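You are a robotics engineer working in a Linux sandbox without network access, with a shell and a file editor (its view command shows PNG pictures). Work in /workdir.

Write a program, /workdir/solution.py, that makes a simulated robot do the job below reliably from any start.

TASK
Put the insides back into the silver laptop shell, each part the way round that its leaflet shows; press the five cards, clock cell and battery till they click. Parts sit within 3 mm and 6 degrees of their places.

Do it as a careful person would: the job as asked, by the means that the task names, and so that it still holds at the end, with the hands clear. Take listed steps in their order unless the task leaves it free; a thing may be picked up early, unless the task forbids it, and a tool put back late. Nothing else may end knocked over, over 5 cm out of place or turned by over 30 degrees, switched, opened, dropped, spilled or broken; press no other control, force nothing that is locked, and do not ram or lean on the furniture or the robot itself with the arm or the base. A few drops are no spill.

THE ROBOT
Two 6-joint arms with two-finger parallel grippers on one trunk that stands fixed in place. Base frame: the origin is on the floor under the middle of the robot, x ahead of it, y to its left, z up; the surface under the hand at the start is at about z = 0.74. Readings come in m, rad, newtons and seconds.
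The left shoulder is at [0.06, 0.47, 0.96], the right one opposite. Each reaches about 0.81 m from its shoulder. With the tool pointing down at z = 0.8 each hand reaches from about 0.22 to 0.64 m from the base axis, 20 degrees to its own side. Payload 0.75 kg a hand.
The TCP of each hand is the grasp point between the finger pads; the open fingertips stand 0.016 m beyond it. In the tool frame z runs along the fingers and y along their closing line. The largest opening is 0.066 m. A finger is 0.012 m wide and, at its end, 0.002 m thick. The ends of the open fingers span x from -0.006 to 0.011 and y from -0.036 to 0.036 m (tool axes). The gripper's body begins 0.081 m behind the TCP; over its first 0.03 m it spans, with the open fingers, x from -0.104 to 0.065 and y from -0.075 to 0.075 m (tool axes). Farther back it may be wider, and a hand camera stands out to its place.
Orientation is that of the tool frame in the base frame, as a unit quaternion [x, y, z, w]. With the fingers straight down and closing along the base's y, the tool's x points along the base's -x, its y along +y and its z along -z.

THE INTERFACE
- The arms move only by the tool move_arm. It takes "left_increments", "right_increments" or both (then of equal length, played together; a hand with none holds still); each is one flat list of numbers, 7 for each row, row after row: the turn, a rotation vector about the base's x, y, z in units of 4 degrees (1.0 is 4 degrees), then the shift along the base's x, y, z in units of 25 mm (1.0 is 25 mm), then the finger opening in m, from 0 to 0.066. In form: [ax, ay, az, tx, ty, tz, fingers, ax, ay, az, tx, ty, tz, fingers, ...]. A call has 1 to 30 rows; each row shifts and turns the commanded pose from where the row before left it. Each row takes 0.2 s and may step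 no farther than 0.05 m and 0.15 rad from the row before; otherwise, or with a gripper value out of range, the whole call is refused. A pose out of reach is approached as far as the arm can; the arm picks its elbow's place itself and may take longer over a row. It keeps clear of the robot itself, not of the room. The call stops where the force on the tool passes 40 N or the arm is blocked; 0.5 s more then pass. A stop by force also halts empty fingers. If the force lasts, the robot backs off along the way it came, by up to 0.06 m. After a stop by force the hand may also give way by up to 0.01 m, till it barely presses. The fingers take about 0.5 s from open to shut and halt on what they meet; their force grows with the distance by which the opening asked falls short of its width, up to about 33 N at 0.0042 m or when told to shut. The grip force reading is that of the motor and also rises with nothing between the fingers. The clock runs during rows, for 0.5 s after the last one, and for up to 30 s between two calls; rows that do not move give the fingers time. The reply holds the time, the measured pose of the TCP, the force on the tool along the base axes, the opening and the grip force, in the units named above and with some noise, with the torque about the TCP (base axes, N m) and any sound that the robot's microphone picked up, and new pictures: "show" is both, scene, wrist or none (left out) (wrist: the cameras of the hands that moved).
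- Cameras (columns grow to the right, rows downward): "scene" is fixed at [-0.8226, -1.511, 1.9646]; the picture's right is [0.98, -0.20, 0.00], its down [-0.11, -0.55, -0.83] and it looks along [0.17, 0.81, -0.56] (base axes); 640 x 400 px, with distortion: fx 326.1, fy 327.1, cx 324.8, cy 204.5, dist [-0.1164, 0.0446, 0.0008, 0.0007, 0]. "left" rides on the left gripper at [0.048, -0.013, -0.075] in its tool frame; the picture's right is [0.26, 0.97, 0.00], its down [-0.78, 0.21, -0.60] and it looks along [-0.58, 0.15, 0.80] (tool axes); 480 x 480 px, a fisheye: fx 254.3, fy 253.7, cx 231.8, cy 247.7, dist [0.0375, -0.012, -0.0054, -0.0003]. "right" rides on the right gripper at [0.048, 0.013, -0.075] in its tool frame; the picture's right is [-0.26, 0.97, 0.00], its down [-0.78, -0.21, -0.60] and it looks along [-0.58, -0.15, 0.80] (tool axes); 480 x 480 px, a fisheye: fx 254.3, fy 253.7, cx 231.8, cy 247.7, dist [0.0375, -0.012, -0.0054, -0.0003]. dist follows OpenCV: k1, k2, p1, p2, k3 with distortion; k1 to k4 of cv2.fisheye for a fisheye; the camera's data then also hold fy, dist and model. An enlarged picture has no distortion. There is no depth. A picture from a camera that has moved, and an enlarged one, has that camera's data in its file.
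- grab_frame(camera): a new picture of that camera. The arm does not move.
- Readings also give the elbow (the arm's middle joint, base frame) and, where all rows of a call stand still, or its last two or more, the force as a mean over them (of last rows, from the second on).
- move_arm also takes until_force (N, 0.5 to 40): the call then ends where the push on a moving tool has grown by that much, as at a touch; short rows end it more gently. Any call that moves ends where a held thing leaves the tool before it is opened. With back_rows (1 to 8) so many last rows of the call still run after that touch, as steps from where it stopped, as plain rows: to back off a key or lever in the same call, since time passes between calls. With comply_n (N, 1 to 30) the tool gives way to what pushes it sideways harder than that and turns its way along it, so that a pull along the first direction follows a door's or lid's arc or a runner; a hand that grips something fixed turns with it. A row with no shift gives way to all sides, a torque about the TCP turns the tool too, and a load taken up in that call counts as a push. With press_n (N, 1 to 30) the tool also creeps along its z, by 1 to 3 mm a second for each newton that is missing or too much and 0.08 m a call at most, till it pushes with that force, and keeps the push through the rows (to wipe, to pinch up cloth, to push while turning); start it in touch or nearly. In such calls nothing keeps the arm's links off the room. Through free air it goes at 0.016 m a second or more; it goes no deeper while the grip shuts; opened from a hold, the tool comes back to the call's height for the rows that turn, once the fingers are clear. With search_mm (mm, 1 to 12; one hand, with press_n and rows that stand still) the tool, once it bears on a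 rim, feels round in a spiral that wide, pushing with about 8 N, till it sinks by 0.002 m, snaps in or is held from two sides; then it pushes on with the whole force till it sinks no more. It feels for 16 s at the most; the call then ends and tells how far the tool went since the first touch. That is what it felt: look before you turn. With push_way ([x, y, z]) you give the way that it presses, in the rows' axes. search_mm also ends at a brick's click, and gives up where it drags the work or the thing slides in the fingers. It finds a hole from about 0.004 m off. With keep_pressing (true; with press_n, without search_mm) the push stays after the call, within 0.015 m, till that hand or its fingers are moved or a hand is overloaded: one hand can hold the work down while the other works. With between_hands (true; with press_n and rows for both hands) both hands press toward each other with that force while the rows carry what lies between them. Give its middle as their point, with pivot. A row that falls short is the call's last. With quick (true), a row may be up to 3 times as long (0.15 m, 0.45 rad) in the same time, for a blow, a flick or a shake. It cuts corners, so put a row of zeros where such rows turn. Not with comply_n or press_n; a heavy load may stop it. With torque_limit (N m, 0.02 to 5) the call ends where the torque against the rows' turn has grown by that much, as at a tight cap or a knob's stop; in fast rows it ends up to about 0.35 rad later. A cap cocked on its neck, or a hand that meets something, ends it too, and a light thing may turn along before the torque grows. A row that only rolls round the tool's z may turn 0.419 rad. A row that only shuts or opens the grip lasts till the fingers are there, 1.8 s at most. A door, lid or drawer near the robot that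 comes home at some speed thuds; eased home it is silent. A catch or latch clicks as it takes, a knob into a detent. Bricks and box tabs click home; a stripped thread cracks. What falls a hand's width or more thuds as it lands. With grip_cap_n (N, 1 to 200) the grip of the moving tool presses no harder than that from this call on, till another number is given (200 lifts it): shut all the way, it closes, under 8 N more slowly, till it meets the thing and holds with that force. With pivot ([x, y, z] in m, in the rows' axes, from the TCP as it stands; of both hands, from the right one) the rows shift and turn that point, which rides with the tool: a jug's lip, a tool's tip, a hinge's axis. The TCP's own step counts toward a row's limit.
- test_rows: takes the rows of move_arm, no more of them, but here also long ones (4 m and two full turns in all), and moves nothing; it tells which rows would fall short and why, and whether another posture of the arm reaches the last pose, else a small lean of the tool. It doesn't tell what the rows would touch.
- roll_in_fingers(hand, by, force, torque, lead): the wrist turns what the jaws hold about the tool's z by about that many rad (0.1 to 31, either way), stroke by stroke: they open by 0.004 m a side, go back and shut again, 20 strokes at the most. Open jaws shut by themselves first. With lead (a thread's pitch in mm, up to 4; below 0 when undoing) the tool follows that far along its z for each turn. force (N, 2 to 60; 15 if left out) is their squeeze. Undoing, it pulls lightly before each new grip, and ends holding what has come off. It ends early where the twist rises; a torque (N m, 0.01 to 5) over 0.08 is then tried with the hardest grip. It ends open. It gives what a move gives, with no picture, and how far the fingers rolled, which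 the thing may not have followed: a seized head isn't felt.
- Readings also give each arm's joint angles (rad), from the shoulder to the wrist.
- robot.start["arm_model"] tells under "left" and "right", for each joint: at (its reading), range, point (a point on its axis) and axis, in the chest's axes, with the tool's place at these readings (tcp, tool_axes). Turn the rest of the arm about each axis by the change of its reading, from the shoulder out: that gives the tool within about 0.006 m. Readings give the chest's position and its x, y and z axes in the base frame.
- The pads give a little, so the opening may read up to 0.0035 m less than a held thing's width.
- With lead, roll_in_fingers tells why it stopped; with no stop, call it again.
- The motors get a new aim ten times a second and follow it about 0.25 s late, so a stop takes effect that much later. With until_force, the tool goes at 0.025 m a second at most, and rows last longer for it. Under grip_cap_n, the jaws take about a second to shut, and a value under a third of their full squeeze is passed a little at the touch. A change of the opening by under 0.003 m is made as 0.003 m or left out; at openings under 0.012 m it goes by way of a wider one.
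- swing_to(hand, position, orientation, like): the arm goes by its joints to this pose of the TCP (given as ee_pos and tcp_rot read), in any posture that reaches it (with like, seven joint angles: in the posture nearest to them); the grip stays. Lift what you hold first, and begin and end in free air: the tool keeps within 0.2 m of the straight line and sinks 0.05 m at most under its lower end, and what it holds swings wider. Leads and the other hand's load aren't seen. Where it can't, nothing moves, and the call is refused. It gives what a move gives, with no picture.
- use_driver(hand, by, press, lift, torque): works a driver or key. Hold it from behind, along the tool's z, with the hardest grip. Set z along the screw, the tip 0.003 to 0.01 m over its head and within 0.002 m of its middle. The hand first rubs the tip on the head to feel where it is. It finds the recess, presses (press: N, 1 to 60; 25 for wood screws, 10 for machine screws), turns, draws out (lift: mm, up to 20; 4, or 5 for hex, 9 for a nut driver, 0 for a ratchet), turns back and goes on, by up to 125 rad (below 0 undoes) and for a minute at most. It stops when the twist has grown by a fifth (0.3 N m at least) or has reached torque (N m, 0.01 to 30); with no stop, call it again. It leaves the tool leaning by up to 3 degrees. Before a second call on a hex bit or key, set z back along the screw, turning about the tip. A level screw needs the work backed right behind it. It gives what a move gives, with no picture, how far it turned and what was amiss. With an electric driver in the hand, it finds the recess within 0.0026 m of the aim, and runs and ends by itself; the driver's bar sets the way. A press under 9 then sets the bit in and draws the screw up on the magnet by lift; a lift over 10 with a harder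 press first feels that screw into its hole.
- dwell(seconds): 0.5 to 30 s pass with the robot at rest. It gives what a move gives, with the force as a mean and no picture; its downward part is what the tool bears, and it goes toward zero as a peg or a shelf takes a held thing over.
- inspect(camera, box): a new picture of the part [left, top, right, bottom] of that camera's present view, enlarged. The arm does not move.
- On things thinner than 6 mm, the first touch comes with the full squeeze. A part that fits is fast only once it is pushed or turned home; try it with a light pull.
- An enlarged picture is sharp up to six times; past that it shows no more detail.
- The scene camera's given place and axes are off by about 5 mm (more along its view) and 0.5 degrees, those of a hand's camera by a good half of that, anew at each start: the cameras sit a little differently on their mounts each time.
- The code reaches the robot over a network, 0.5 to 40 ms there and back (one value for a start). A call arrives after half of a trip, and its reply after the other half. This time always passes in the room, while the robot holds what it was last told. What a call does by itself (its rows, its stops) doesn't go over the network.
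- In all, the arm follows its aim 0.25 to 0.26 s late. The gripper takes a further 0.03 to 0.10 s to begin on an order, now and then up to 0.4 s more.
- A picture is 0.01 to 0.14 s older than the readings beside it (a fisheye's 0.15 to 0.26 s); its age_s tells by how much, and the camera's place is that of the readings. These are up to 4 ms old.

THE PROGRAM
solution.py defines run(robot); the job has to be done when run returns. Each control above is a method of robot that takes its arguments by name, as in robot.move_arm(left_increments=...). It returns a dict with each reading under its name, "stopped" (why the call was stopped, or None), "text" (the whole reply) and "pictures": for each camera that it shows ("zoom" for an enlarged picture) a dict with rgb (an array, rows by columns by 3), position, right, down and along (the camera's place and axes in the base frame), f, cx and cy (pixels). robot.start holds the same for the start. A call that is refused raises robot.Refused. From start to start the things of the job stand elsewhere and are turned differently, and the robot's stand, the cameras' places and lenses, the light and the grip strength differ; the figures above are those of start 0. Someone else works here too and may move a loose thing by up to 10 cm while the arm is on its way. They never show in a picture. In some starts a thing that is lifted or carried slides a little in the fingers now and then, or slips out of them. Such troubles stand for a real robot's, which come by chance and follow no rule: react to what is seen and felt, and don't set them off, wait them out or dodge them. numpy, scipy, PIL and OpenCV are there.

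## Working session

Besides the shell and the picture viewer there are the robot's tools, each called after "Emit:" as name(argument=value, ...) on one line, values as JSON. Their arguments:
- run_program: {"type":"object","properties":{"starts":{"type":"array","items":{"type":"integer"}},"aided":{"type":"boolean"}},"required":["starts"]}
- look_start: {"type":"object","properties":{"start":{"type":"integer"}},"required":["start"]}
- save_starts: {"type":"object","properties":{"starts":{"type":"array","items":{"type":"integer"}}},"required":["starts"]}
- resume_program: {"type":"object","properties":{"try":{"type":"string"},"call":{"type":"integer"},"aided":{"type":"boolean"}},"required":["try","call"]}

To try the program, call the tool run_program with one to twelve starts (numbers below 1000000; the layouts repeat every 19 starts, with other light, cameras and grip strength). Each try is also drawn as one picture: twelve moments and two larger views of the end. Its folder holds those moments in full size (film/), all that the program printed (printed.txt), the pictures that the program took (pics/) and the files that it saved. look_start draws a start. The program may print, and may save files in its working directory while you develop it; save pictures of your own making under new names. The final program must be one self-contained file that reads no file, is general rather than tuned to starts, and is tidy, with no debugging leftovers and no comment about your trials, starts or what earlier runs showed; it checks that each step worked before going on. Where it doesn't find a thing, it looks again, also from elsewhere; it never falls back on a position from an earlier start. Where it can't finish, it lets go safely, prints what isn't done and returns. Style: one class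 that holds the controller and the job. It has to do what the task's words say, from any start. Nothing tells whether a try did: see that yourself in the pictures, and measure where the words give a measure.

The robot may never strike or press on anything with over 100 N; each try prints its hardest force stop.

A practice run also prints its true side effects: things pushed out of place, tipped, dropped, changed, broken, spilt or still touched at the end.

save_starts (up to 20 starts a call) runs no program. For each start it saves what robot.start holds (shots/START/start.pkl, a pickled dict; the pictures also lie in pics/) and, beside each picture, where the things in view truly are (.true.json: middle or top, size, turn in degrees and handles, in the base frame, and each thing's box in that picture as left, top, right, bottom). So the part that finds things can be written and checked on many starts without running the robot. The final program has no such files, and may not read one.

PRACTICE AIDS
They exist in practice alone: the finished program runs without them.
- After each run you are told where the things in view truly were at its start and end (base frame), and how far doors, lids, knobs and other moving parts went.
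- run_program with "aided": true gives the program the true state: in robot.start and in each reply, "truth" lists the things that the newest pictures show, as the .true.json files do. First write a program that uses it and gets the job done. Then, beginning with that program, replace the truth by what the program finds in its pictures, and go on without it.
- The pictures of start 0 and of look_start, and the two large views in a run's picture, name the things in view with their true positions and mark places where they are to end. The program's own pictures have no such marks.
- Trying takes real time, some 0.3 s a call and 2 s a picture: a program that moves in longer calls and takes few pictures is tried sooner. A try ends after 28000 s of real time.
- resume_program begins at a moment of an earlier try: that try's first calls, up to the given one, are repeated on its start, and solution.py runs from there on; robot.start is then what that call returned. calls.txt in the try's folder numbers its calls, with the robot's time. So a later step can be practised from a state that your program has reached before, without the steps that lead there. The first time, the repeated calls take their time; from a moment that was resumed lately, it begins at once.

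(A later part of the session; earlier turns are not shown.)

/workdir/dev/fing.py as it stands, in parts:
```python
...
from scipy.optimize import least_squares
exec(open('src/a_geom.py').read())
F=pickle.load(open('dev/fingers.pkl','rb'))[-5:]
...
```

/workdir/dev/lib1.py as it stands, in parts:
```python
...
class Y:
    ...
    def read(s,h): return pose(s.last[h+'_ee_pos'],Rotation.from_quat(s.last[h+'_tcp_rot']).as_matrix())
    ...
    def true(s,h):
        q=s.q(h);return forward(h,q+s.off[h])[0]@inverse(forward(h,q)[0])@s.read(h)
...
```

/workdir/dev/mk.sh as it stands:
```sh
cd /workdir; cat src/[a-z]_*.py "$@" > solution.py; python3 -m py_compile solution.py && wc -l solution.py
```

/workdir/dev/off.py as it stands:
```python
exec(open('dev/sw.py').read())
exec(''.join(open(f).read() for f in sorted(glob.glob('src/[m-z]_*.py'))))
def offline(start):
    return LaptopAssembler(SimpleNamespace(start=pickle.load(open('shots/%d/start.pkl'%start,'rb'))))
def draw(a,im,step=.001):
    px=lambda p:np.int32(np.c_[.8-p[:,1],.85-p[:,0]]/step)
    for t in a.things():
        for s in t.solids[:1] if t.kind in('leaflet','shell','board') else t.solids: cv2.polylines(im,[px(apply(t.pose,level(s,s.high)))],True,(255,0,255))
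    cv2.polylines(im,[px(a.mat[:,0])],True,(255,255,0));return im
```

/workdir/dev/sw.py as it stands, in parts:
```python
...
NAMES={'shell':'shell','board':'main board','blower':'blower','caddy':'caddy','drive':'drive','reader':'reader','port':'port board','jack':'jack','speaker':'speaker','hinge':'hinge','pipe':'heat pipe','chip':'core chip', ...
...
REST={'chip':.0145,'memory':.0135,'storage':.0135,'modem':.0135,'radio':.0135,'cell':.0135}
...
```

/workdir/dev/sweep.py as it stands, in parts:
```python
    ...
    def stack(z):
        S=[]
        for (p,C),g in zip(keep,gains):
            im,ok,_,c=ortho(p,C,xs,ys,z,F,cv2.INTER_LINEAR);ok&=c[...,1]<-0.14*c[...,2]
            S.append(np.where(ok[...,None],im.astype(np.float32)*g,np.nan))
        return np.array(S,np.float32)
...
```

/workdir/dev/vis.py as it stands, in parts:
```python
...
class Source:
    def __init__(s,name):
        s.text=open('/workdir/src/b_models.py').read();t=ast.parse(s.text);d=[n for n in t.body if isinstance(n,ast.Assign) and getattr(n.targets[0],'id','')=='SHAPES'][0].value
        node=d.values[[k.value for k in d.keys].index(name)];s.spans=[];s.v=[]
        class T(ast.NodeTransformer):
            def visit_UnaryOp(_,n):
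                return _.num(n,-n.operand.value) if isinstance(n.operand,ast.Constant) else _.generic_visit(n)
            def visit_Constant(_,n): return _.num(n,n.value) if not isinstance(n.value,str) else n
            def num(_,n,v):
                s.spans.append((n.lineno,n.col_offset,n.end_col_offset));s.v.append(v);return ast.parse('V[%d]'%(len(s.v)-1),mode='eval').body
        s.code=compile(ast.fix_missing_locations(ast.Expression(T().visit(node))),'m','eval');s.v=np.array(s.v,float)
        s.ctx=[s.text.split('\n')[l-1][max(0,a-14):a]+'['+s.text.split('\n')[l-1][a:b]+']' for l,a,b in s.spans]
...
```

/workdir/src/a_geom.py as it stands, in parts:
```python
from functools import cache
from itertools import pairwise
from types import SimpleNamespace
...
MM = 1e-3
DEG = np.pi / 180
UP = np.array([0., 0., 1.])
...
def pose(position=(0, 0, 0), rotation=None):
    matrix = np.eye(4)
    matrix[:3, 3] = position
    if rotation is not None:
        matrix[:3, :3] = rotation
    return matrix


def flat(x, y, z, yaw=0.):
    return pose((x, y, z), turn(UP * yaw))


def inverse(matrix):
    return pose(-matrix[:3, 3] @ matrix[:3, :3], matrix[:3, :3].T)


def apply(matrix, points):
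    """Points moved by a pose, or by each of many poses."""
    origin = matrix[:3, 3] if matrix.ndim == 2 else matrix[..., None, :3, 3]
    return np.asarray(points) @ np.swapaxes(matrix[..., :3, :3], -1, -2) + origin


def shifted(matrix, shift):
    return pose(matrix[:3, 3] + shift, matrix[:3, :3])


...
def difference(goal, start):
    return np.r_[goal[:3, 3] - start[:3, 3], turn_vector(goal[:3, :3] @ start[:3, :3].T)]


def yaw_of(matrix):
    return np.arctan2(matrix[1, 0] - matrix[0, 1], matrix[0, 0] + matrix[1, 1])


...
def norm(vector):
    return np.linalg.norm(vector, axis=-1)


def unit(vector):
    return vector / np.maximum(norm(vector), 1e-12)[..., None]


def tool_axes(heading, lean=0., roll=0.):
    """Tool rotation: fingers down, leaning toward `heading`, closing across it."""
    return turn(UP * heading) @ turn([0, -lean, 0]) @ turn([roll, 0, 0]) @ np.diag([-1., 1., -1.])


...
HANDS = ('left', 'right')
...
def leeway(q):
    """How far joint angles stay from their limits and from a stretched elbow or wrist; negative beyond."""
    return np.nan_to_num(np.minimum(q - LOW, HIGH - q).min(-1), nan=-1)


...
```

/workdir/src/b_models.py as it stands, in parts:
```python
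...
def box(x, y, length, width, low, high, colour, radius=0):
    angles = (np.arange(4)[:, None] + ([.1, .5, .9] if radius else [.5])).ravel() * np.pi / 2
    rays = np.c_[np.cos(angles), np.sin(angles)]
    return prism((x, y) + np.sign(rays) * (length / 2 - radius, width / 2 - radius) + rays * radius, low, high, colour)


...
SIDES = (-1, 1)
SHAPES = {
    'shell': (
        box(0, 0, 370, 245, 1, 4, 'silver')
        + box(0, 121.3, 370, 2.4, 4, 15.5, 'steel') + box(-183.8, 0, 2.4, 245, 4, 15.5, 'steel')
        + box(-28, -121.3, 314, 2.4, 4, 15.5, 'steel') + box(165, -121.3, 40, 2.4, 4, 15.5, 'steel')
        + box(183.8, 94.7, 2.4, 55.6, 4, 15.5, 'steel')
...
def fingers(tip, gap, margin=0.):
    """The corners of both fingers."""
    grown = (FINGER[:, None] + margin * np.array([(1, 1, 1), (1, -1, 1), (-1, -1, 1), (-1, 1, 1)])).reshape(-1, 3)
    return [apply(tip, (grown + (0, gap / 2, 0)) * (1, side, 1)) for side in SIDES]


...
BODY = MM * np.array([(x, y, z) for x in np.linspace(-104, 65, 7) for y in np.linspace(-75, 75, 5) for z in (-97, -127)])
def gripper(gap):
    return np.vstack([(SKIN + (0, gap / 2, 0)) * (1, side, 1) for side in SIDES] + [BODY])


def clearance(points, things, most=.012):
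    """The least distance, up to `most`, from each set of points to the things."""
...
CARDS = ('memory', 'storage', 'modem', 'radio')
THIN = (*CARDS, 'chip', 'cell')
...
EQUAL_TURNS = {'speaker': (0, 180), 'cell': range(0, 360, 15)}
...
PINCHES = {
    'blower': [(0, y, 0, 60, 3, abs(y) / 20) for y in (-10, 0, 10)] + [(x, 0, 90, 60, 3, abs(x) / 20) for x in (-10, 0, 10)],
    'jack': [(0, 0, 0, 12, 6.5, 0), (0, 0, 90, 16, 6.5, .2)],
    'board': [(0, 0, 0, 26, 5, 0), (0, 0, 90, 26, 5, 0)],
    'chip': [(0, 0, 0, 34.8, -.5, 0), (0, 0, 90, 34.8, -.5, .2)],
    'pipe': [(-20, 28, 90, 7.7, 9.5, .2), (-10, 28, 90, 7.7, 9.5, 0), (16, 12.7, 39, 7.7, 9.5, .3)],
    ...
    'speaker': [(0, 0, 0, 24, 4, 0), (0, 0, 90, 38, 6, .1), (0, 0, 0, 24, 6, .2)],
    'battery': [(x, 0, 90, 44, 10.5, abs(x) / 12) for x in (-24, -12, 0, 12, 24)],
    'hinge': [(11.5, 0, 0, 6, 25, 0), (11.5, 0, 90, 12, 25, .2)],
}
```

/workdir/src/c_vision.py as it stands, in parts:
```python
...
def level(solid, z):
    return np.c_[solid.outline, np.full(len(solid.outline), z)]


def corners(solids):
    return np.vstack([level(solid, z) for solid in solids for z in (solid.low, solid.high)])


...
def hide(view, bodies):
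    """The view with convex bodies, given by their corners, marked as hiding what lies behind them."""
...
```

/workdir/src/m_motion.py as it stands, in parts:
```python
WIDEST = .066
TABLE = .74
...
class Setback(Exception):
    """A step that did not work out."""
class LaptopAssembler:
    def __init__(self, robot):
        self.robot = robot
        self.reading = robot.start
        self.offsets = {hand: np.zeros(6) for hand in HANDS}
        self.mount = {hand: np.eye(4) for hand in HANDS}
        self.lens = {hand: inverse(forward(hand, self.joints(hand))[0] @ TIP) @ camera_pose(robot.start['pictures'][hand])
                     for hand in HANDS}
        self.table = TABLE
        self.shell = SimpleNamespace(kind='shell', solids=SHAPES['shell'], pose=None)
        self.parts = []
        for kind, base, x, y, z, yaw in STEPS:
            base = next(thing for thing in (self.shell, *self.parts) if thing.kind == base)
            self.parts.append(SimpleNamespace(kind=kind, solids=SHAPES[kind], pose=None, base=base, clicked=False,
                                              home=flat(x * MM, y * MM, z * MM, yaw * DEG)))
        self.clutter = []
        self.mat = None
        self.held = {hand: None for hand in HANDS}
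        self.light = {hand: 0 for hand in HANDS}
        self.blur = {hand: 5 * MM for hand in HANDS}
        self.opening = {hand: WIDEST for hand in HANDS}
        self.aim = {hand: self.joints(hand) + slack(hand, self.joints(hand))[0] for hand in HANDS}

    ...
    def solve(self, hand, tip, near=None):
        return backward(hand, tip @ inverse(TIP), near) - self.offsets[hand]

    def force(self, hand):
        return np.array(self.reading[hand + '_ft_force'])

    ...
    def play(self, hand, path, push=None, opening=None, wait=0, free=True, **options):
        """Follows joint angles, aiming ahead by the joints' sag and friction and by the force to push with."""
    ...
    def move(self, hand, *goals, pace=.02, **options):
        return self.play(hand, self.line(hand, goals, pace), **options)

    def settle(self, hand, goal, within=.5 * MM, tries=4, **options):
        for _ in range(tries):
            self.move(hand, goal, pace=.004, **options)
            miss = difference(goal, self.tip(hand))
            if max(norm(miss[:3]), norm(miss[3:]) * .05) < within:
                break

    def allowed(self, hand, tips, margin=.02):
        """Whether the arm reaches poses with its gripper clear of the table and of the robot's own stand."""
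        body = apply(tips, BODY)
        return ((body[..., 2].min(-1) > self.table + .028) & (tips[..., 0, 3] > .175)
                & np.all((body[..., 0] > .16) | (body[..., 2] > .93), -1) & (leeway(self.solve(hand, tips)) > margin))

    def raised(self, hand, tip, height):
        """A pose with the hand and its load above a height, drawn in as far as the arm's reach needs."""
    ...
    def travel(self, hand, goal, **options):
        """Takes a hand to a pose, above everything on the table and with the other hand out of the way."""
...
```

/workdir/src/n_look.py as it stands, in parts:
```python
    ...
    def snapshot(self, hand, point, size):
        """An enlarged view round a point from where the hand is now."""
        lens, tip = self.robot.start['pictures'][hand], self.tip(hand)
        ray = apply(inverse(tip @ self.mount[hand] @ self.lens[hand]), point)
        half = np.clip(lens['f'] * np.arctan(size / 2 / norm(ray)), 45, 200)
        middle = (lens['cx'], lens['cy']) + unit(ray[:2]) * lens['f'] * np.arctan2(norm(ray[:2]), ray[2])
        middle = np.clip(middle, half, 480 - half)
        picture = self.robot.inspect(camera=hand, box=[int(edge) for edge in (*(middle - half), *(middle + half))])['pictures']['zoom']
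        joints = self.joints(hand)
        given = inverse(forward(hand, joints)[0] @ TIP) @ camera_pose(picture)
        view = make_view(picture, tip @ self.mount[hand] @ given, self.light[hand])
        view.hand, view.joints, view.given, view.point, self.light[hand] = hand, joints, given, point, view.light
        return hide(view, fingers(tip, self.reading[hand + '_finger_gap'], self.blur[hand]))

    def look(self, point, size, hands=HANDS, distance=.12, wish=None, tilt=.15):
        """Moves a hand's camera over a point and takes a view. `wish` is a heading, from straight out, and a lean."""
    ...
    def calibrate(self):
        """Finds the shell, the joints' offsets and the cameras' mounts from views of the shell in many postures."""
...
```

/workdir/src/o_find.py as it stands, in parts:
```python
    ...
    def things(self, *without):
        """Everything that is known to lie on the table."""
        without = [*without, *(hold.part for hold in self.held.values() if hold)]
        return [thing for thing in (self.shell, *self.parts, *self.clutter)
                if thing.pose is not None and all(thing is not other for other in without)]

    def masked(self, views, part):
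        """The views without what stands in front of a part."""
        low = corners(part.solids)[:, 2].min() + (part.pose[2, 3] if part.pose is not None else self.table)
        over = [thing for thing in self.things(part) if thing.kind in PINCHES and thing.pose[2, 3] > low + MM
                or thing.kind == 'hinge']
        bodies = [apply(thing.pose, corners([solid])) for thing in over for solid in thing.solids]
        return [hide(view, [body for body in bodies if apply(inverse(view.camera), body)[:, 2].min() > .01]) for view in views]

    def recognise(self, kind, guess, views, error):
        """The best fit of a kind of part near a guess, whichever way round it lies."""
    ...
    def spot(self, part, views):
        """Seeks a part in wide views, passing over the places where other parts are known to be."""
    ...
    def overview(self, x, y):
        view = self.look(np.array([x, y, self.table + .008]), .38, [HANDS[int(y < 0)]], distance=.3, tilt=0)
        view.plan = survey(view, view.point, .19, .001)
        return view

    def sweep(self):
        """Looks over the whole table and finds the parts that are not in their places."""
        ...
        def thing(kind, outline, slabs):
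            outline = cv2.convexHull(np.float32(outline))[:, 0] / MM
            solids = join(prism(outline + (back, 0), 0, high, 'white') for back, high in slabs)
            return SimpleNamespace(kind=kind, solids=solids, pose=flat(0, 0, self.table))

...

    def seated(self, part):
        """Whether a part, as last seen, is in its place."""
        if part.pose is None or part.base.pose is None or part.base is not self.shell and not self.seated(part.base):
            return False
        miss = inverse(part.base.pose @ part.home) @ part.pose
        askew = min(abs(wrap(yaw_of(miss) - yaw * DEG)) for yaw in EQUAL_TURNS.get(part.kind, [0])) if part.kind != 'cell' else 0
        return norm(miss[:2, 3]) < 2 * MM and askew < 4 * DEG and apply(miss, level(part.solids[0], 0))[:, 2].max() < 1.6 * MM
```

```bash
cd /workdir; python3 - <<'E'
s=open('src/b_models.py').read()
s+='''

def footprint(solids, spacing=.008):
    """Points all over the underside of a shape's hull."""
    hull = cv2.convexHull(np.float32(corners(solids)[:, :2]))
    rim = [np.linspace(a, b, int(norm(b - a) / spacing * 2) + 1, endpoint=False) for a, b in pairwise([*hull[:, 0], hull[0, 0]])]
    inner = [(x, y) for x in np.arange(-.12, .12, spacing) for y in np.arange(-.12, .12, spacing)
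             if cv2.pointPolygonTest(hull, (x, y), False) > 0]
    return np.pad(np.vstack([*rim, inner]), ((0, 0), (0, 1)))


@cache
def grips(kind):
    """All ways to pinch a part, in its own frame: fingertip poses, widths, costs and the just opened gripper's points."""
    found, own = [], [SimpleNamespace(solids=SHAPES[kind], pose=np.eye(4))]
    pad = MM * np.array([(x, 0, -depth) for x in np.linspace(-6, 6, 25) for depth in np.arange(0, 12, .5)])
    for x, y, direction, width, height, cost in PINCHES[kind]:
        top = max(solid.high for solid in SHAPES[kind] if cv2.pointPolygonTest(np.float32(solid.outline), (x * MM, y * MM), False) > 0)
        for side in SIDES:
            for lean in range(-42, 55, 6):
                axes = tool_axes((direction + 90 * side) * DEG, lean * DEG)
                points = pad @ axes.T
                z = height * MM - points[:, 2].min()
                middle = points[points[:, 2] + z < top].mean(0)
                tip = pose((x * MM - middle[0], y * MM - middle[1], z), axes)
                points = apply(tip, gripper((width + 3) * MM)) + UP * (1.6 * MM if kind in THIN else 0)
                if clearance(points, own) > .3 * MM:
                    found.append((tip, width * MM, cost + (lean / 50) ** 2, points))
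    tips, widths, costs, points = map(np.array, zip(*found))
    return SimpleNamespace(tips=tips, widths=widths, costs=costs, points=points)
'''
open('src/b_models.py','w').write(s)
s=open('src/m_motion.py').read()
s=s.replace("body = apply(tips, BODY)","body = apply(tips, BODY[[0, 8, 60, 68, 1, 9, 61, 69]])")
open('src/m_motion.py','w').write(s)
E
cat > src/p_plan.py <<'E'

    # Planning.

    def strain(self, hand, tips):
        """How awkward poses are for an arm and for its camera; infinite where it cannot take them."""
        above = tips + pose((0, 0, .03), np.zeros((3, 3))) * (np.arange(4) < 3)[:, None]
        spare = np.minimum(leeway(self.solve(hand, tips)), leeway(self.solve(hand, above)) + .05)
        slant = np.arccos(tips[..., 2, :3] @ unit(self.lens[hand][:3, 3]))
        cost = .08 / np.maximum(spare, .01) + np.square(np.maximum(0, slant / DEG - 40) / 15)
        return np.where((spare > .05) & self.allowed(hand, tips), cost, np.inf)

    def crowding(self, part, place):
        """For each grip on a part at a place: the fingers' room, and its cost."""
        room = clearance(apply(place, grips(part.kind).points), self.things(part))
        return room, np.where(room > .1 * MM, .8 * MM / (np.maximum(room, 0) + .5 * MM), np.inf)

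    def efforts(self, part, place):
        """The cost of handling a part at a place, by hand and grip."""
        tips = place @ grips(part.kind).tips
        return np.array([self.strain(hand, tips) for hand in HANDS]) + self.crowding(part, place)[1]

    def free_places(self, part):
        """Poses where a part could be put down for a while, on the mat or on the shell's floor."""
        places = []
        for x in np.arange(.23, .66, .025):
            for y in np.arange(-.35, .45, .025):
                aside = np.abs(apply(inverse(self.shell.pose), (x, y, self.table))[:2]) - (.185, .1225)
                if cv2.pointPolygonTest(self.mat, (x, y), True) > .045:
                    places += [flat(x, y, self.table + (.004 if aside.max() < -.02 else 0), yaw) for yaw in np.arange(12) * 30 * DEG]
        places = np.array(places)
        points = apply(places, footprint(part.solids, max(.008, norm(corners(part.solids)).max() / 5))) * (1, 1, 0)
        floor = SimpleNamespace(solids=self.shell.solids[1:], pose=self.shell.pose)
        free = clearance(points + UP * (self.table - .01), [floor, *self.things(part, self.shell)]) > .007
        free &= (places[:, 2, 3] > self.table) | (clearance(points + UP * (self.table - .01), [self.shell]) > .007)
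        return places[free]

    def plan(self, part):
        """The next leg of a part's way: a hand, a grip, and the place to put it down at (None for its own)."""
        homes = [part.base.pose @ part.home @ flat(0, 0, 0, yaw * DEG) for yaw in EQUAL_TURNS.get(part.kind, [0])]
        taking = self.efforts(part, part.pose) + grips(part.kind).costs
        giving = np.array([self.efforts(part, home) for home in homes])
        turned, hand, grip = np.unravel_index((taking + giving).argmin(), giving.shape)
        best = SimpleNamespace(cost=(taking + giving).min(), hand=HANDS[hand], grip=grip, relay=None,
                               home=inverse(part.base.pose) @ homes[turned])
        detour = 6 if part.kind in THIN else 3
        if best.cost > detour + 2:
            giving = giving.min(0) + grips(part.kind).costs
            places = self.free_places(part)
            strains = np.array([[self.strain(hand, place @ grips(part.kind).tips) for hand in HANDS] for place in places])
            hopes = (strains + taking).min((1, 2)) + (strains + giving).min((1, 2))
            for index in np.argsort(hopes)[:30]:
                between = strains[index] + self.crowding(part, places[index])[1]
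                cost = (taking + between).min() + (between + giving).min() + detour
                if cost < best.cost:
                    hand, grip = np.unravel_index((taking + between).argmin(), taking.shape)
                    best = SimpleNamespace(cost=cost, hand=HANDS[hand], grip=grip, relay=places[index])
        if not np.isfinite(best.cost):
            raise Setback('no way to take it and to put it in its place')
        return best
E
cat > dev/p1.py <<'E'
import json
exec(open('dev/off.py').read())
def world(s):
    T={}
    for f in glob.glob('shots/%d/pics/000_*.true.json'%s):
        for t in json.load(open(f))['things']: T[t['name'],t['centre'][0],t['centre'][1]]=t
    a=offline(s);G=[]
    for t in T.values():
        k=[k for k,nm in NAMES.items() if nm in t['name']]
        if not k or k[0] in CARDS+('cell',): continue
        k=k[0];P=flat(*t['centre'][:2],(t['foot_top_z'][0] if k=='pipe' else .74)+REST.get(k,0),(t['yaw']+180*('left' in t['name']))*DEG);G.append((k,P))
        if k=='shell': a.shell.pose=P
        if k=='chip':
            for kk,x,y in(('storage',.004,.069),('memory',0,.133),('memory',0,.197),('radio',-.09,.196),('modem',-.091,.133),('cell',-.092,.07)): G.append((kk,P@flat(x,y,-.001,-np.pi/2 if (kk,y) not in(('memory',.133),('modem',.133)) else np.pi/2)))
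            a.clutter.append(SimpleNamespace(kind='pad',solids=box(-45,98,170,250,0,5.5,'pink'),pose=shifted(P,-UP*.0145)))
    for k,P in G:
        for p in a.parts:
            if p.kind==k and p.pose is None: p.pose=P;break
    x,y=a.shell.pose[:2,3];a.mat=np.float32([[[x-.225,y-.53]],[[x+.5,y-.53]],[[x+.5,y+.53]],[[x-.225,y+.53]]])
    return a
if __name__=='__main__':
  for s in range(int(sys.argv[1]),19,2):
    a=world(s);o='%2d (%.2f %5.2f)'%(s,*a.shell.pose[:2,3]);t=time.process_time()
    for p in a.parts:
        if p.kind in PINCHES:
            if p.pose is None: o+=' %s?'%p.kind[:4]
            else:
                try:
                    b=a.plan(p)
                    if b.relay is not None or b.cost>3.5: o+=' %s:%s%.1f'%(p.kind[:4],'R' if b.relay is not None else '',b.cost)
                except Setback: o+=' %s:NO-%s%s'%(p.kind[:4],'' if np.isfinite(a.efforts(p,p.pose)).any() else 'pick','' if np.isfinite(a.efforts(p,p.base.pose@p.home)).any() else 'put')
        p.pose=p.base.pose@p.home
    print(o,'%.0fs'%(time.process_time()-t),flush=True)
E
(OMP_NUM_THREADS=1 python3 dev/p1.py 0 & OMP_NUM_THREADS=1 python3 dev/p1.py 1; wait) 2>&1 | sort -n
```

```text
  ret = um.true_divide(
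  ret = um.true_divide(
 0 (0.41  0.03) jack:R4.3 memo:R8.4 port:R5.6 read:R4.6 spea:R4.7 batt:NO-put hing:R4.2 45s
numpy/_core/_methods.py:136: RuntimeWarning: invalid value encountered in divide
numpy/_core/_methods.py:136: RuntimeWarning: invalid value encountered in divide
<string>:220: RuntimeWarning: Mean of empty slice.
<string>:220: RuntimeWarning: Mean of empty slice.
 1 (0.46  0.09) chip:R7.4 memo:R8.1 mode:R7.1 radi:R7.1 stor:R7.6 spea:R11.6 batt:NO-pickput hing:NO-pick 40s
 2 (0.38 -0.01) jack:R4.3 memo:4.2 port:NO-pick read:R5.3 spea:R11.1 batt:NO-pickput hing:4.8 35s
 3 (0.36  0.00) batt:NO-put hing:R5.4 19s
 4 (0.37  0.05) jack? chip:R7.4 port:R5.6 batt:NO-put hing:R4.4 28s
 5 (0.42 -0.00) batt:NO-pickput hing:R4.3 18s
 6 (0.43 -0.06) spea:R5.0 batt:NO-pickput hing:R4.6 23s
 7 (0.39  0.04) chip:R7.3 batt:NO-pickput hing? 17s
 8 (0.35 -0.02) spea:R5.2 batt:NO-put hing? 20s
 9 (0.42  0.04) chip:R7.8 memo:R8.6 stor:R8.5 batt:NO-pickput hing:R4.5 30s
10 (0.32  0.05) mode:R8.2 port:R5.5 read:R4.5 batt:NO-put 31s
11 (0.39  0.14) chip:R7.3 memo:R7.9 memo:R7.9 mode:R7.1 radi:R7.1 stor:R7.5 port:3.5 read:R4.5 spea:R12.0 batt:NO-put 48s
12 (0.36  0.14) chip:R8.2 memo:R8.9 memo:R9.0 mode:R8.2 radi:R8.2 stor:R8.5 batt:NO-put 43s
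13 (0.36  0.09) chip:R8.2 memo:R8.9 batt:NO-pickput hing:R4.3 28s
14 (0.43 -0.03) port:NO-pick spea:R4.6 spea? batt:NO-pickput hing:R4.3 hing:R4.0 31s
15 (0.38  0.09) chip? memo? memo? cell? mode? radi? stor? port:R5.6 batt:NO-put hing:R4.2 17s
16 (0.38  0.10) chip:R7.3 memo:R9.0 radi:R7.1 batt:NO-pickput hing:R4.2 34s
17 (0.35  0.05) jack:R4.3 batt:NO-put hing:R5.2 22s
18 (0.44 -0.01) chip:R7.6 batt:NO-pickput hing:R18.0 21s
```

```bash
cd /workdir; python3 - <<'E'
s=open('src/b_models.py').read()
a=s.index("@cache\ndef grips")
s=s[:a]+'''def ways(kind, tips, widths, costs):
    """Grips in a part's own frame: fingertip poses, widths, costs and the points of the just opened gripper."""
    points = [apply(tip, gripper(width + 3 * MM)) + UP * HANDLING[kind].drop for tip, width in zip(tips, widths)]
    return SimpleNamespace(tips=np.array(tips), widths=np.array(widths), costs=np.array(costs), points=np.array(points))


@cache
def grips(kind, askew=(0,)):
    """All ways to pinch a part, with the closing line square to its sides or turned from that by some degrees."""
    found = []
    pad = MM * np.array([(x, 0, -depth) for x in np.linspace(-6, 6, 25) for depth in np.arange(0, 12, .5)])
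    for (x, y, direction, width, height, cost), skew, side, lean in product(PINCHES[kind], askew, SIDES, range(-42, 55, 6)):
        top = max(solid.high for solid in SHAPES[kind] if cv2.pointPolygonTest(np.float32(solid.outline), (x * MM, y * MM), True) > -.004)
        axes = tool_axes((direction + skew + 90 * side) * DEG, lean * DEG)
        points = pad @ axes.T
        z = height * MM - points[:, 2].min()
        middle = points[points[:, 2] + z < top].mean(0)
        width = width / np.cos(skew * DEG) + 14 * abs(np.tan(skew * DEG))
        found.append((pose((x * MM - middle[0], y * MM - middle[1], z), axes), width * MM, cost + (lean / 50) ** 2 + abs(skew) / 10))
    room = clearance(ways(kind, *zip(*found)).points, [SimpleNamespace(solids=SHAPES[kind], pose=np.eye(4))])
    return ways(kind, *zip(*(way for way, free in zip(found, room) if free > .3 * MM and way[1] < .062)))
'''
s=s.replace("'battery': [(x, 0, 90, 44, 10.5, abs(x) / 12) for x in (-24, -12, 0, 12, 24)],","'battery': [(x, 0, 90, 44, z, abs(x) / 20 + (z < 7)) for x in (-80, -60, -40, -20, 0, 20, 40, 60, 80) for z in (2, 7)],")
s=s.replace("'hinge': [(11.5, 0, 0, 6, 25, 0), (11.5, 0, 90, 12, 25, .2)],\n}","""'hinge': [(11.5, 0, 0, 6, 25, 0), (11.5, 0, 90, 12, 25, .2)],
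}

# The squeeze in N, the height of what guides a part into its place, and how far above its place it may be let go.
HANDLING = {kind: SimpleNamespace(squeeze=squeeze, rim=rim * MM, drop=drop * MM) for kinds, squeeze, rim, drop in (
    (CARDS, 6, 2.8, 1.6), (['chip'], 6, 1.8, 1.2), (['cell'], 6, 3, 0), (['blower'], 20, 10.7, 0), (['board'], 200, 5.2, 0),
    (['pipe'], 20, 6, 0), (['jack', 'port', 'reader'], 15, 4.7, 0), (['speaker', 'hinge'], 15, 5.7, 0),
    (['battery'], 200, 8.3, 5), (['caddy', 'drive'], 200, 7, 0)) for kind in kinds}""")
open('src/b_models.py','w').write(s)
s=open('src/a_geom.py').read()
s=s.replace("import pairwise","import pairwise, product")
open('src/a_geom.py','w').write(s)
s=open('src/p_plan.py').read()
a=s.index("    def crowding");b=s.index("    def free_places");c=s.index("    def plan(")
s=s[:a]+'''    def crowding(self, part, place, options):
        """The cost of each grip on a part at a place, from the room that the fingers have there."""
        room = clearance(apply(place, options.points), self.things(part))
        return np.where(room > .1 * MM, .8 * MM / (np.maximum(room, 0) + .5 * MM), np.inf)

    def strains(self, places, options):
        """The strain by place, hand and grip."""
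        return np.stack([self.strain(hand, places[..., None, :, :] @ options.tips) for hand in HANDS], -2)

    def efforts(self, part, place, options):
        return self.strains(place, options) + self.crowding(part, place, options)

'''+s[b:c]+'''    def route(self, part, options, taking, direct=True):
        """The cheapest next leg of a part's way: a hand, a grip, and the place to put it down at (None for its own)."""
        homes = [part.home @ flat(0, 0, 0, yaw * DEG) for yaw in EQUAL_TURNS.get(part.kind, [0])]
        costs = taking + np.array([self.efforts(part, part.base.pose @ home, options) for home in homes]) + (0 if direct else np.inf)
        turned, hand, grip = np.unravel_index(costs.argmin(), costs.shape)
        best = SimpleNamespace(cost=costs.min(), hand=HANDS[hand], grip=grip, relay=None, home=homes[turned])
        detour = 6 if part.kind in THIN else 3
        if best.cost > detour + 2 and np.isfinite(taking).any():
            later = grips(part.kind)
            giving = np.min([self.efforts(part, part.base.pose @ home, later) for home in homes], 0) + later.costs
            places = self.free_places(part)
            hopes = np.concatenate([(self.strains(some, options) + taking).min((1, 2)) + (self.strains(some, later) + giving).min((1, 2))
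                                    for some in np.array_split(places, len(places) // 40 + 1)])
            for place in places[np.argsort(hopes)[:20]]:
                costs = taking + self.efforts(part, place, options)
                cost = costs.min() + (self.efforts(part, place, later) + giving).min() + detour
                if cost < best.cost:
                    hand, grip = np.unravel_index(costs.argmin(), costs.shape)
                    best = SimpleNamespace(cost=cost, hand=HANDS[hand], grip=grip, relay=place)
        best.tip, best.width = options.tips[best.grip], options.widths[best.grip]
        return best

    def plan(self, part):
        """How to take a part and where to; a part that cannot be pinched squarely is first fetched with a skew grip."""
        for askew in ((0,), (-28, -14, 14, 28)):
            options = grips(part.kind, askew)
            taking = self.efforts(part, part.pose, options) + options.costs
            keep = np.flatnonzero(np.isfinite(taking).any(0))
            if len(keep):
                options = SimpleNamespace(**{key: values[keep] for key, values in vars(options).items()})
                leg = self.route(part, options, taking[:, keep], 0 in askew)
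                if np.isfinite(leg.cost):
                    return leg
        raise Setback('no way to take it and to put it in its place')
'''
s=s.replace("above = tips + pose((0, 0, .03), np.zeros((3, 3))) * (np.arange(4) < 3)[:, None]","above = flat(0, 0, .03) @ tips")
s=s.replace("np.arange(.23, .66, .025)","np.arange(.23, .68, .03)").replace("np.arange(-.35, .45, .025)","np.arange(-.35, .45, .03)")
open('src/p_plan.py','w').write(s)
s=open('dev/p1.py').read()
s=s.replace("a.efforts(p,p.pose)","a.efforts(p,p.pose,grips(p.kind))").replace("a.efforts(p,p.base.pose@p.home)","a.efforts(p,p.base.pose@p.home,grips(p.kind))")
s=s.replace("if b.relay is not None or b.cost>3.5: o+=","if p.kind=='battery': o+=' [%.0f,%.0f,%.0f]'%(b.tip[0,3]*1e3,b.width*1e3,np.degrees(np.arccos(-b.tip[2,2])))\n                    if b.cost>9 or p.kind=='battery': o+=")
open('dev/p1.py','w').write(s)
E
(OMP_NUM_THREADS=1 python3 dev/p1.py 0 & OMP_NUM_THREADS=1 python3 dev/p1.py 1; wait) 2>&1 | sort -n
```

```text
 0 (0.41  0.03) [-37,44,30] batt:R7.9 35s
 1 (0.46  0.09) spea:R11.6 [-77,57,36] batt:R19.0 hing:R17.3 31s
 2 (0.38 -0.01) spea:R11.0 [77,44,36] batt:12.7 30s
 3 (0.36  0.00) [-17,44,30] batt:3.1 10s
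 4 (0.37  0.05) jack? [37,44,30] batt:R7.5 24s
 5 (0.42 -0.00) [58,57,30] batt:R12.2 18s
 6 (0.43 -0.06) [58,57,30] batt:R12.4 20s
 7 (0.39  0.04) [77,44,30] batt:R9.9 hing? 18s
 8 (0.35 -0.02) [-37,44,30] batt:4.1 hing? 11s
 9 (0.42  0.04) [-37,57,30] batt:R10.8 24s
10 (0.32  0.05) [2,44,24] batt:1.7 19s
11 (0.39  0.14) spea:R12.0 [2,44,24] batt:1.8 32s
12 (0.36  0.14) memo:R9.0 [-17,44,30] batt:3.7 32s
13 (0.36  0.09) [-17,57,30] batt:R9.7 28s
14 (0.43 -0.03) spea? [-77,44,36] batt:R15.7 21s
15 (0.38  0.09) chip? memo? memo? cell? mode? radi? stor? [2,44,18] batt:2.0 7s
16 (0.38  0.10) [-77,44,30] batt:6.2 31s
17 (0.35  0.05) [57,44,30] batt:5.0 20s
18 (0.44 -0.01) batt:NO-pick hing:R18.0 13s
```

```bash
cd /workdir; cat > src/q_handle.py <<'E'

    # Taking parts and putting them down.

    def middle(self, part, place=None):
        return apply(part.pose if place is None else place, UP * part.solids[0].high)

    def span(self, part):
        return .03 + 2 * norm(corners(part.solids)[:, :2]).max()

    def examine(self, part):
        """Takes a close look at a part where it is thought to be; tells whether it is there."""
        view = self.look(self.middle(part), self.span(part))
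        found = self.recognise(part.kind, part.pose, self.masked([view], part), .005)
        if found.quality > .55:
            self.update(part, found.pose)
        return found.quality > .55

    def update(self, thing, place):
        """Notes a new pose of a thing, and of the parts that it holds."""
        change = place @ inverse(thing.pose)
        for part in [part for part in self.parts if part.base is thing and self.seated(part, 4 * MM)]:
            self.update(part, change @ part.pose)
        thing.pose = place

    def locate(self, part):
        """Finds a part: where it was last seen, else round about there, else anywhere on the table."""
        if part.pose is not None and (self.examine(part) or self.spot(part, [self.overview(*part.pose[:2, 3])]) and self.examine(part)):
            return
        self.sweep()
        if part.pose is None or not self.examine(part):
            raise Setback('it was not found')

    def register(self, base, views, error=2 * MM):
        """Measures the shell or the board afresh near where the views look; gives its pose as it appears there."""
        focus = pose(apply(inverse(base.pose), views[0].point) * (1, 1, 0))
        solids = [SimpleNamespace(**{**vars(solid), 'outline': solid.outline - focus[:2, 3]}) for solid in base.solids]
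        found = fit(solids, base.pose @ focus, self.masked(views, base), [error, error, .0015, .006, .006, 6 * error], 2 * error)
        if found.quality < .5 or found.count < 25:
            raise Setback('the %s is not where it was' % base.kind)
        change = inverse(base.pose @ focus) @ found.pose
        self.update(base, base.pose @ focus @ flat(*change[:2, 3], 0, yaw_of(change)) @ inverse(focus))
        return found.pose @ inverse(focus)

    def pinch(self, hand, part):
        self.play(hand, [], opening=0, wait=1, grip_cap_n=HANDLING[part.kind].squeeze)
        return self.reading[hand + '_finger_gap']

    def measure_hold(self, hand, error):
        """Looks how the held part lies in the fingers."""
        hold, tip = self.held[hand], self.tip(hand)
        view = self.snapshot(hand, self.middle(hold.part, tip @ hold.place), self.span(hold.part))
        found = fit(hold.part.solids, tip @ hold.place, [view], [error] * 3 + [.08, .08, .08 if hold.part.kind != 'cell' else .001], 2 * error)
        if found.quality < .45:
            raise Setback('it is not in the fingers as it should be')
        hold.place = inverse(tip) @ found.pose

    def pick(self, part, leg):
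        hand = leg.hand
        gaps = np.minimum(leg.width + MM * np.array([14, 10, 7, 5, 3.5]), WIDEST)
        rooms = clearance(apply(part.pose @ leg.tip, np.array([gripper(gap) for gap in gaps])) + UP * 2 * MM, self.things(part), 1.5 * MM)
        opening = max(gaps[rooms.argmax()], .012)
        depth = min(corners(part.solids)[:, 2].max() - leg.tip[2, 3], .014)
        self.travel(hand, shifted(part.pose @ leg.tip, UP * (depth + .014)), opening=opening, wait=1)
        view = self.snapshot(hand, self.middle(part), self.span(part))
        found = fit(part.solids, part.pose, self.masked([view], part), [.003, .003, .002, .02, .02, .04 if part.kind != 'cell' else .001])
        if found.quality < .5:
            raise Setback('it has moved')
        self.update(part, found.pose)
        goal = part.pose @ leg.tip
        self.settle(hand, shifted(goal, UP * (depth + .002)), MM, 2)
        self.settle(hand, goal, .5 * MM, 3)
        gap = self.pinch(hand, part)
        if not leg.width - .008 < gap < leg.width + .005 or gap < .002:
            self.release(hand, opening)
            raise Setback('the fingers missed it')
        place = inverse(self.tip(hand)) @ part.pose
        place[1, 3] = inverse(leg.tip)[1, 3]
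        self.held[hand] = SimpleNamespace(part=part, place=place, width=min(leg.width, gap + .0035))
        self.move(hand, shifted(goal, UP * .02), pace=.005)
        self.measure_hold(hand, .003)

    def release(self, hand, opening=None):
        """Opens the fingers a little and draws them up."""
        hold, self.held[hand] = self.held[hand], None
        if hold:
            hold.part.pose = self.tip(hand) @ hold.place
        self.play(hand, [], opening=opening or max(hold.width + .0035, .012), wait=2, grip_cap_n=200)
        tip = self.tip(hand)
        self.move(hand, shifted(tip, UP * .006), pace=.002)
        self.move(hand, self.raised(hand, self.tip(hand), tip[2, 3] + .03), pace=.01)

    def put_down(self, hand, place):
        goal = place @ inverse(self.held[hand].place)
        self.travel(hand, shifted(goal, UP * .012))
        self.measure_hold(hand, .002)
        self.lower(hand, place @ inverse(self.held[hand].place), .004)
        self.release(hand)

    def lower(self, hand, goal, start, beyond=1.5 * MM):
        """Lets the hand down from a height over a goal until something bears it; gives the height where that is."""
        self.settle(hand, shifted(goal, UP * start), .35 * MM)
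        height = self.tip(hand)[2, 3] - goal[2, 3]
        for _ in range(12):
            before = height
            self.move(hand, shifted(goal, UP * max(height - 1.6 * MM, -beyond)), pace=.001, push=-.5 * UP, free=False)
            height = self.tip(hand)[2, 3] - goal[2, 3]
            if before - height < .5 * MM:
                break
        return height

    def insert(self, hand, home):
        """Brings the held part over its place, lines the two up by sight and feels it in."""
        hold = self.held[hand]
        part, rim = hold.part, HANDLING[hold.part.kind].rim
        target = part.base.pose @ home
        self.travel(hand, shifted(target @ inverse(hold.place), UP * .026), wait=1)
        self.measure_hold(hand, .002)
        view = self.snapshot(hand, target[:3, 3], self.span(part) + .04)
        view = hide(view, [apply(self.tip(hand) @ hold.place, corners([solid])) for solid in part.solids])
        goal = self.register(part.base, [view]) @ home @ inverse(hold.place)
        for attempt in range(10):
            offset = .3 * MM * np.sqrt(attempt) * np.array([np.cos(2.4 * attempt), np.sin(2.4 * attempt), 0])
            height = self.lower(hand, shifted(goal, offset), rim + 1.5 * MM)
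            if height < max(rim - 1.2 * MM, 0) * .5 + HANDLING[part.kind].drop * .7 + .5 * MM:
                break
        self.release(hand)

    def inspect(self, part):
        """Looks at a part and at what it sits on; tells whether it is in its place."""
        view = self.look(self.middle(part), self.span(part) + .03)
        local = self.register(part.base, [view])
        found = fit(part.solids, part.pose, self.masked([view], part), [.003, .003, .003, .08, .08, .08 if part.kind != 'cell' else .001], .005)
        if found.quality < .5:
            return False
        self.update(part, part.base.pose @ inverse(local) @ found.pose)
        return self.seated(part)

    def fetch(self, part):
        """One leg of a part's way: takes it and puts it in its place or, failing that, somewhere better."""
        self.locate(part)
        leg = self.plan(part)
        self.pick(part, leg)
        hold = self.held[leg.hand]
        options = ways(part.kind, [inverse(hold.place)], [hold.width], [0])
        leg = self.route(part, options, np.where(np.array(HANDS) == leg.hand, 0, np.inf)[:, None])
        if not np.isfinite(leg.cost):
            self.put_down(leg.hand, part.pose)
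        elif leg.relay is not None:
            self.put_down(leg.hand, leg.relay)
        else:
            self.insert(leg.hand, leg.home)
            return self.inspect(part)
E
python3 - <<'E'
s=open('/workdir/src/o_find.py').read()
s=s.replace("def seated(self, part):","def seated(self, part, slack=0.):").replace("not self.seated(part.base):","not self.seated(part.base, slack):")
s=s.replace("return norm(miss[:2, 3]) < 2 * MM and askew < 4 * DEG and apply(miss, level(part.solids[0], 0))[:, 2].max() < 1.6 * MM","height = apply(miss, level(part.solids[0], 0))[:, 2].max()\n        return norm(miss[:2, 3]) < 2 * MM + slack and askew < 4 * DEG + 20 * slack and height < 1.6 * MM + 2 * slack")
s=s.replace("slack=0.","play=0.").replace("part.base, slack","part.base, play").replace("+ slack and","+ play and").replace("* slack","* play")
open('/workdir/src/o_find.py','w').write(s)
E
cat > dev/dbg.py <<'E'

import pickle,time,os,sys,traceback
np.set_printoptions(precision=1,suppress=True,linewidth=220)
LOG=open('log.txt','w');VIEWS=[];NC=[0]
def log(*a): print(NC[0],*a,file=LOG,flush=True)
def pack(v):
    d=dict(vars(v));d.pop('plan',0);d['image']=(np.clip(np.exp(v.image[...,:3])-14+.5,0,255).astype(np.uint8),v.image[...,3]>.5);return d
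class Spy:
    def __init__(s,r): s.r=r;s.start=r.start;s.Refused=r.Refused;s.truth=[]
    def __getattr__(s,k):
        def f(**kw):
            NC[0]+=1;o=getattr(s.r,k)(**kw);s.truth=o.get('truth') or s.truth
            if o.get('stopped'): log('   STOPPED',o['stopped'])
            for l in o['text'].split('\n'):
                if 'click' in l or 'thud' in l or 'sound' in l.lower(): log('   SOUND',l[:200])
            return o
        return f
def d6(d): return '[%.1f %.1f %.1f | %.1f %.1f %.1f]'%(*d[:3]*1e3,*d[3:]/DEG)
_fit=fit;QUIET=[0]
def fit(solids,guess,views,doubt,error=4*MM):
    f=_fit(solids,guess,views,doubt,error)
    if not QUIET[0]:
        k=([k for k,s in SHAPES.items() if len(s)==len(solids) and s[0].high==solids[0].high and np.allclose(np.ptp(s[0].outline,axis=0),np.ptp(solids[0].outline,axis=0))]+['?'])[0]
        log('     fit',k,'q%.2f n%d'%(f.quality,f.count),d6(difference(inverse(guess)@f.pose,np.eye(4))))
        pickle.dump((NC[0],k,[pack(v) for v in views],solids,guess,f.pose,doubt,error),open('fit%04d_%d.pkl'%(NC[0],len(VIEWS)),'wb'));VIEWS.append(0)
    return f
def trace(a,name,show=None,quiet=False):
    f=getattr(a,name)
    def g(*x,**k):
        log(' >',name,*[getattr(v,'kind',v) for v in x if isinstance(v,str) or hasattr(v,'kind')]) if not show else 0
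        QUIET[0]+=quiet
        try: r=f(*x,**k)
        except Setback as e: log('  SETBACK in',name,e);raise
        finally: QUIET[0]-=quiet
        if show: log('  ',name,show(r,*x))
        return r
    setattr(a,name,g)
def save(a,tag):
    pickle.dump(({k:v for k,v in vars(a).items() if k not in('robot','reading') and not callable(v)},NC[0]),open('state%04d.pkl'%NC[0],'wb'));log('STATE',tag,'t=%.0f cpu=%.0f'%(a.reading['clock'],time.process_time()))
def begin(robot,state=None):
    spy=Spy(robot)
    if state:
        d,n=pickle.load(open('/workdir/runs/'+state,'rb'));NC[0]=n
        a=LaptopAssembler(SimpleNamespace(start=pickle.load(open('/workdir/shots/0/start.pkl','rb'))));vars(a).update(d);a.robot=spy;a.reading=robot.start
    else: a=LaptopAssembler(spy)
    for n in('calibrate','sweep','spot'): trace(a,n,quiet=True)
    for n in('locate','pick','insert','put_down','release'): trace(a,n)
    trace(a,'route',lambda r,p,*x:'%s c%.1f %s w%.0f tip%s lean%.0f %s'%(p.kind,r.cost,r.hand,r.width*1e3,r.tip[:3,3]*1e3,np.degrees(np.arcsin(r.tip[2,0])),'' if r.relay is None else 'RELAY %s'%(r.relay[:3,3]*1e3)))
    trace(a,'pinch',lambda r,h,p:'gap %.1f F %.1f'%(r*1e3,a.reading[h+'_finger_force']))
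    trace(a,'lower',lambda r,h,g,*x:'h %.1f miss %s F %s'%(r*1e3,d6(difference(a.tip(h),g)),a.force(h)))
    trace(a,'inspect',lambda r,p:'%s %s %s'%(p.kind,r,d6(difference(inverse(p.base.pose@p.home)@p.pose,np.eye(4)))))
    return a
E
python3 - <<'E'
s=open('/workdir/src/n_look.py').read()
s=s.replace("lens, tip = self.robot.start['pictures'][hand], self.tip(hand)","(focal, centre), tip = self.optics[hand], self.tip(hand)").replace("lens['f']","focal").replace("(lens['cx'], lens['cy'])","centre")
open('/workdir/src/n_look.py','w').write(s)
s=open('/workdir/src/m_motion.py').read()
s=s.replace("        self.table = TABLE\n","        self.optics = {hand: (picture['f'], (picture['cx'], picture['cy'])) for hand, picture in robot.start['pictures'].items()}\n        self.table = TABLE\n")
open('/workdir/src/m_motion.py','w').write(s)
E
cat > dev/t15.py <<'E'
def run(robot):
    a=begin(robot);a.calibrate();a.sweep()
    for p in a.parts[:3]:
        for k in range(3):
            save(a,p.kind)
            try:
                if a.fetch(p): break
            except Setback as e:
                for h in HANDS:
                    if a.held[h]: a.release(h)
    save(a,'end')
E
bash dev/mk.sh dev/dbg.py dev/t15.py
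```

```text
1276 solution.py
```

Emit:
run_program(starts=[3], aided=true)

```text
start 3: the program ran to its end; ended at 369 s after 272 calls; force stops 0; side effects: none; picture: runs/033_start3/film.png
truly, at the start (base frame, m): silver laptop shell middle [0.363, 0.001, 0.749], turned -93.0 degrees; blue main board middle [0.299, 0.289, 0.748], turned -90.0 degrees; black blower middle [0.259, 0.488, 0.745], turned -36.0 degrees; disk caddy middle [0.384, 0.432, 0.745], turned -99.0 degrees; slim disc drive middle [0.294, -0.334, 0.747], turned -104.0 degrees; card reader middle [0.273, -0.478, 0.744], turned 129.0 degrees; small port board middle [0.638, -0.456, 0.744], turned 59.0 degrees; yellow charging jack middle [0.307, -0.228, 0.747], turned -102.0 degrees; small speaker middle [0.654, 0.263, 0.746], turned 102.0 degrees; left lid hinge middle [0.563, 0.481, 0.766], turned 0.0 degrees; small speaker middle [0.535, -0.172, 0.746], turned -170.0 degrees; right lid hinge middle [0.688, 0.348, 0.766], turned -163.0 degrees; copper heat pipe middle [0.489, 0.28, 0.746], turned -97.0 degrees; dual core chip middle [0.531, -0.464, 0.755], turned -2.0 degrees; long battery block middle [0.558, 0.025, 0.749], turned -79.0 degrees; memory card middle [0.538, -0.268, 0.754], turned -92.0 degrees
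truly, at the end (base frame, m): silver laptop shell middle [0.363, 0.001, 0.749], turned -93.0 degrees; blue main board middle [0.339, 0.025, 0.756], turned -93.0 degrees; black blower middle [0.402, 0.127, 0.749], turned -93.0 degrees; disk caddy middle [0.384, 0.432, 0.745], turned -99.0 degrees; slim disc drive middle [0.294, -0.334, 0.747], turned -104.0 degrees; card reader middle [0.273, -0.478, 0.744], turned 129.0 degrees; small port board middle [0.638, -0.456, 0.744], turned 59.0 degrees; yellow charging jack middle [0.248, -0.129, 0.751], turned -93.0 degrees; small speaker middle [0.654, 0.263, 0.746], turned 102.0 degrees; left lid hinge middle [0.563, 0.481, 0.766], turned 0.0 degrees; small speaker middle [0.535, -0.172, 0.746], turned -170.0 degrees; right lid hinge middle [0.688, 0.348, 0.766], turned -163.0 degrees; copper heat pipe middle [0.489, 0.28, 0.746], turned -97.0 degrees; dual core chip middle [0.531, -0.464, 0.755], turned -2.0 degrees; long battery block middle [0.558, 0.025, 0.749], turned -79.0 degrees; memory card middle [0.538, -0.268, 0.754], turned -92.0 degrees
```

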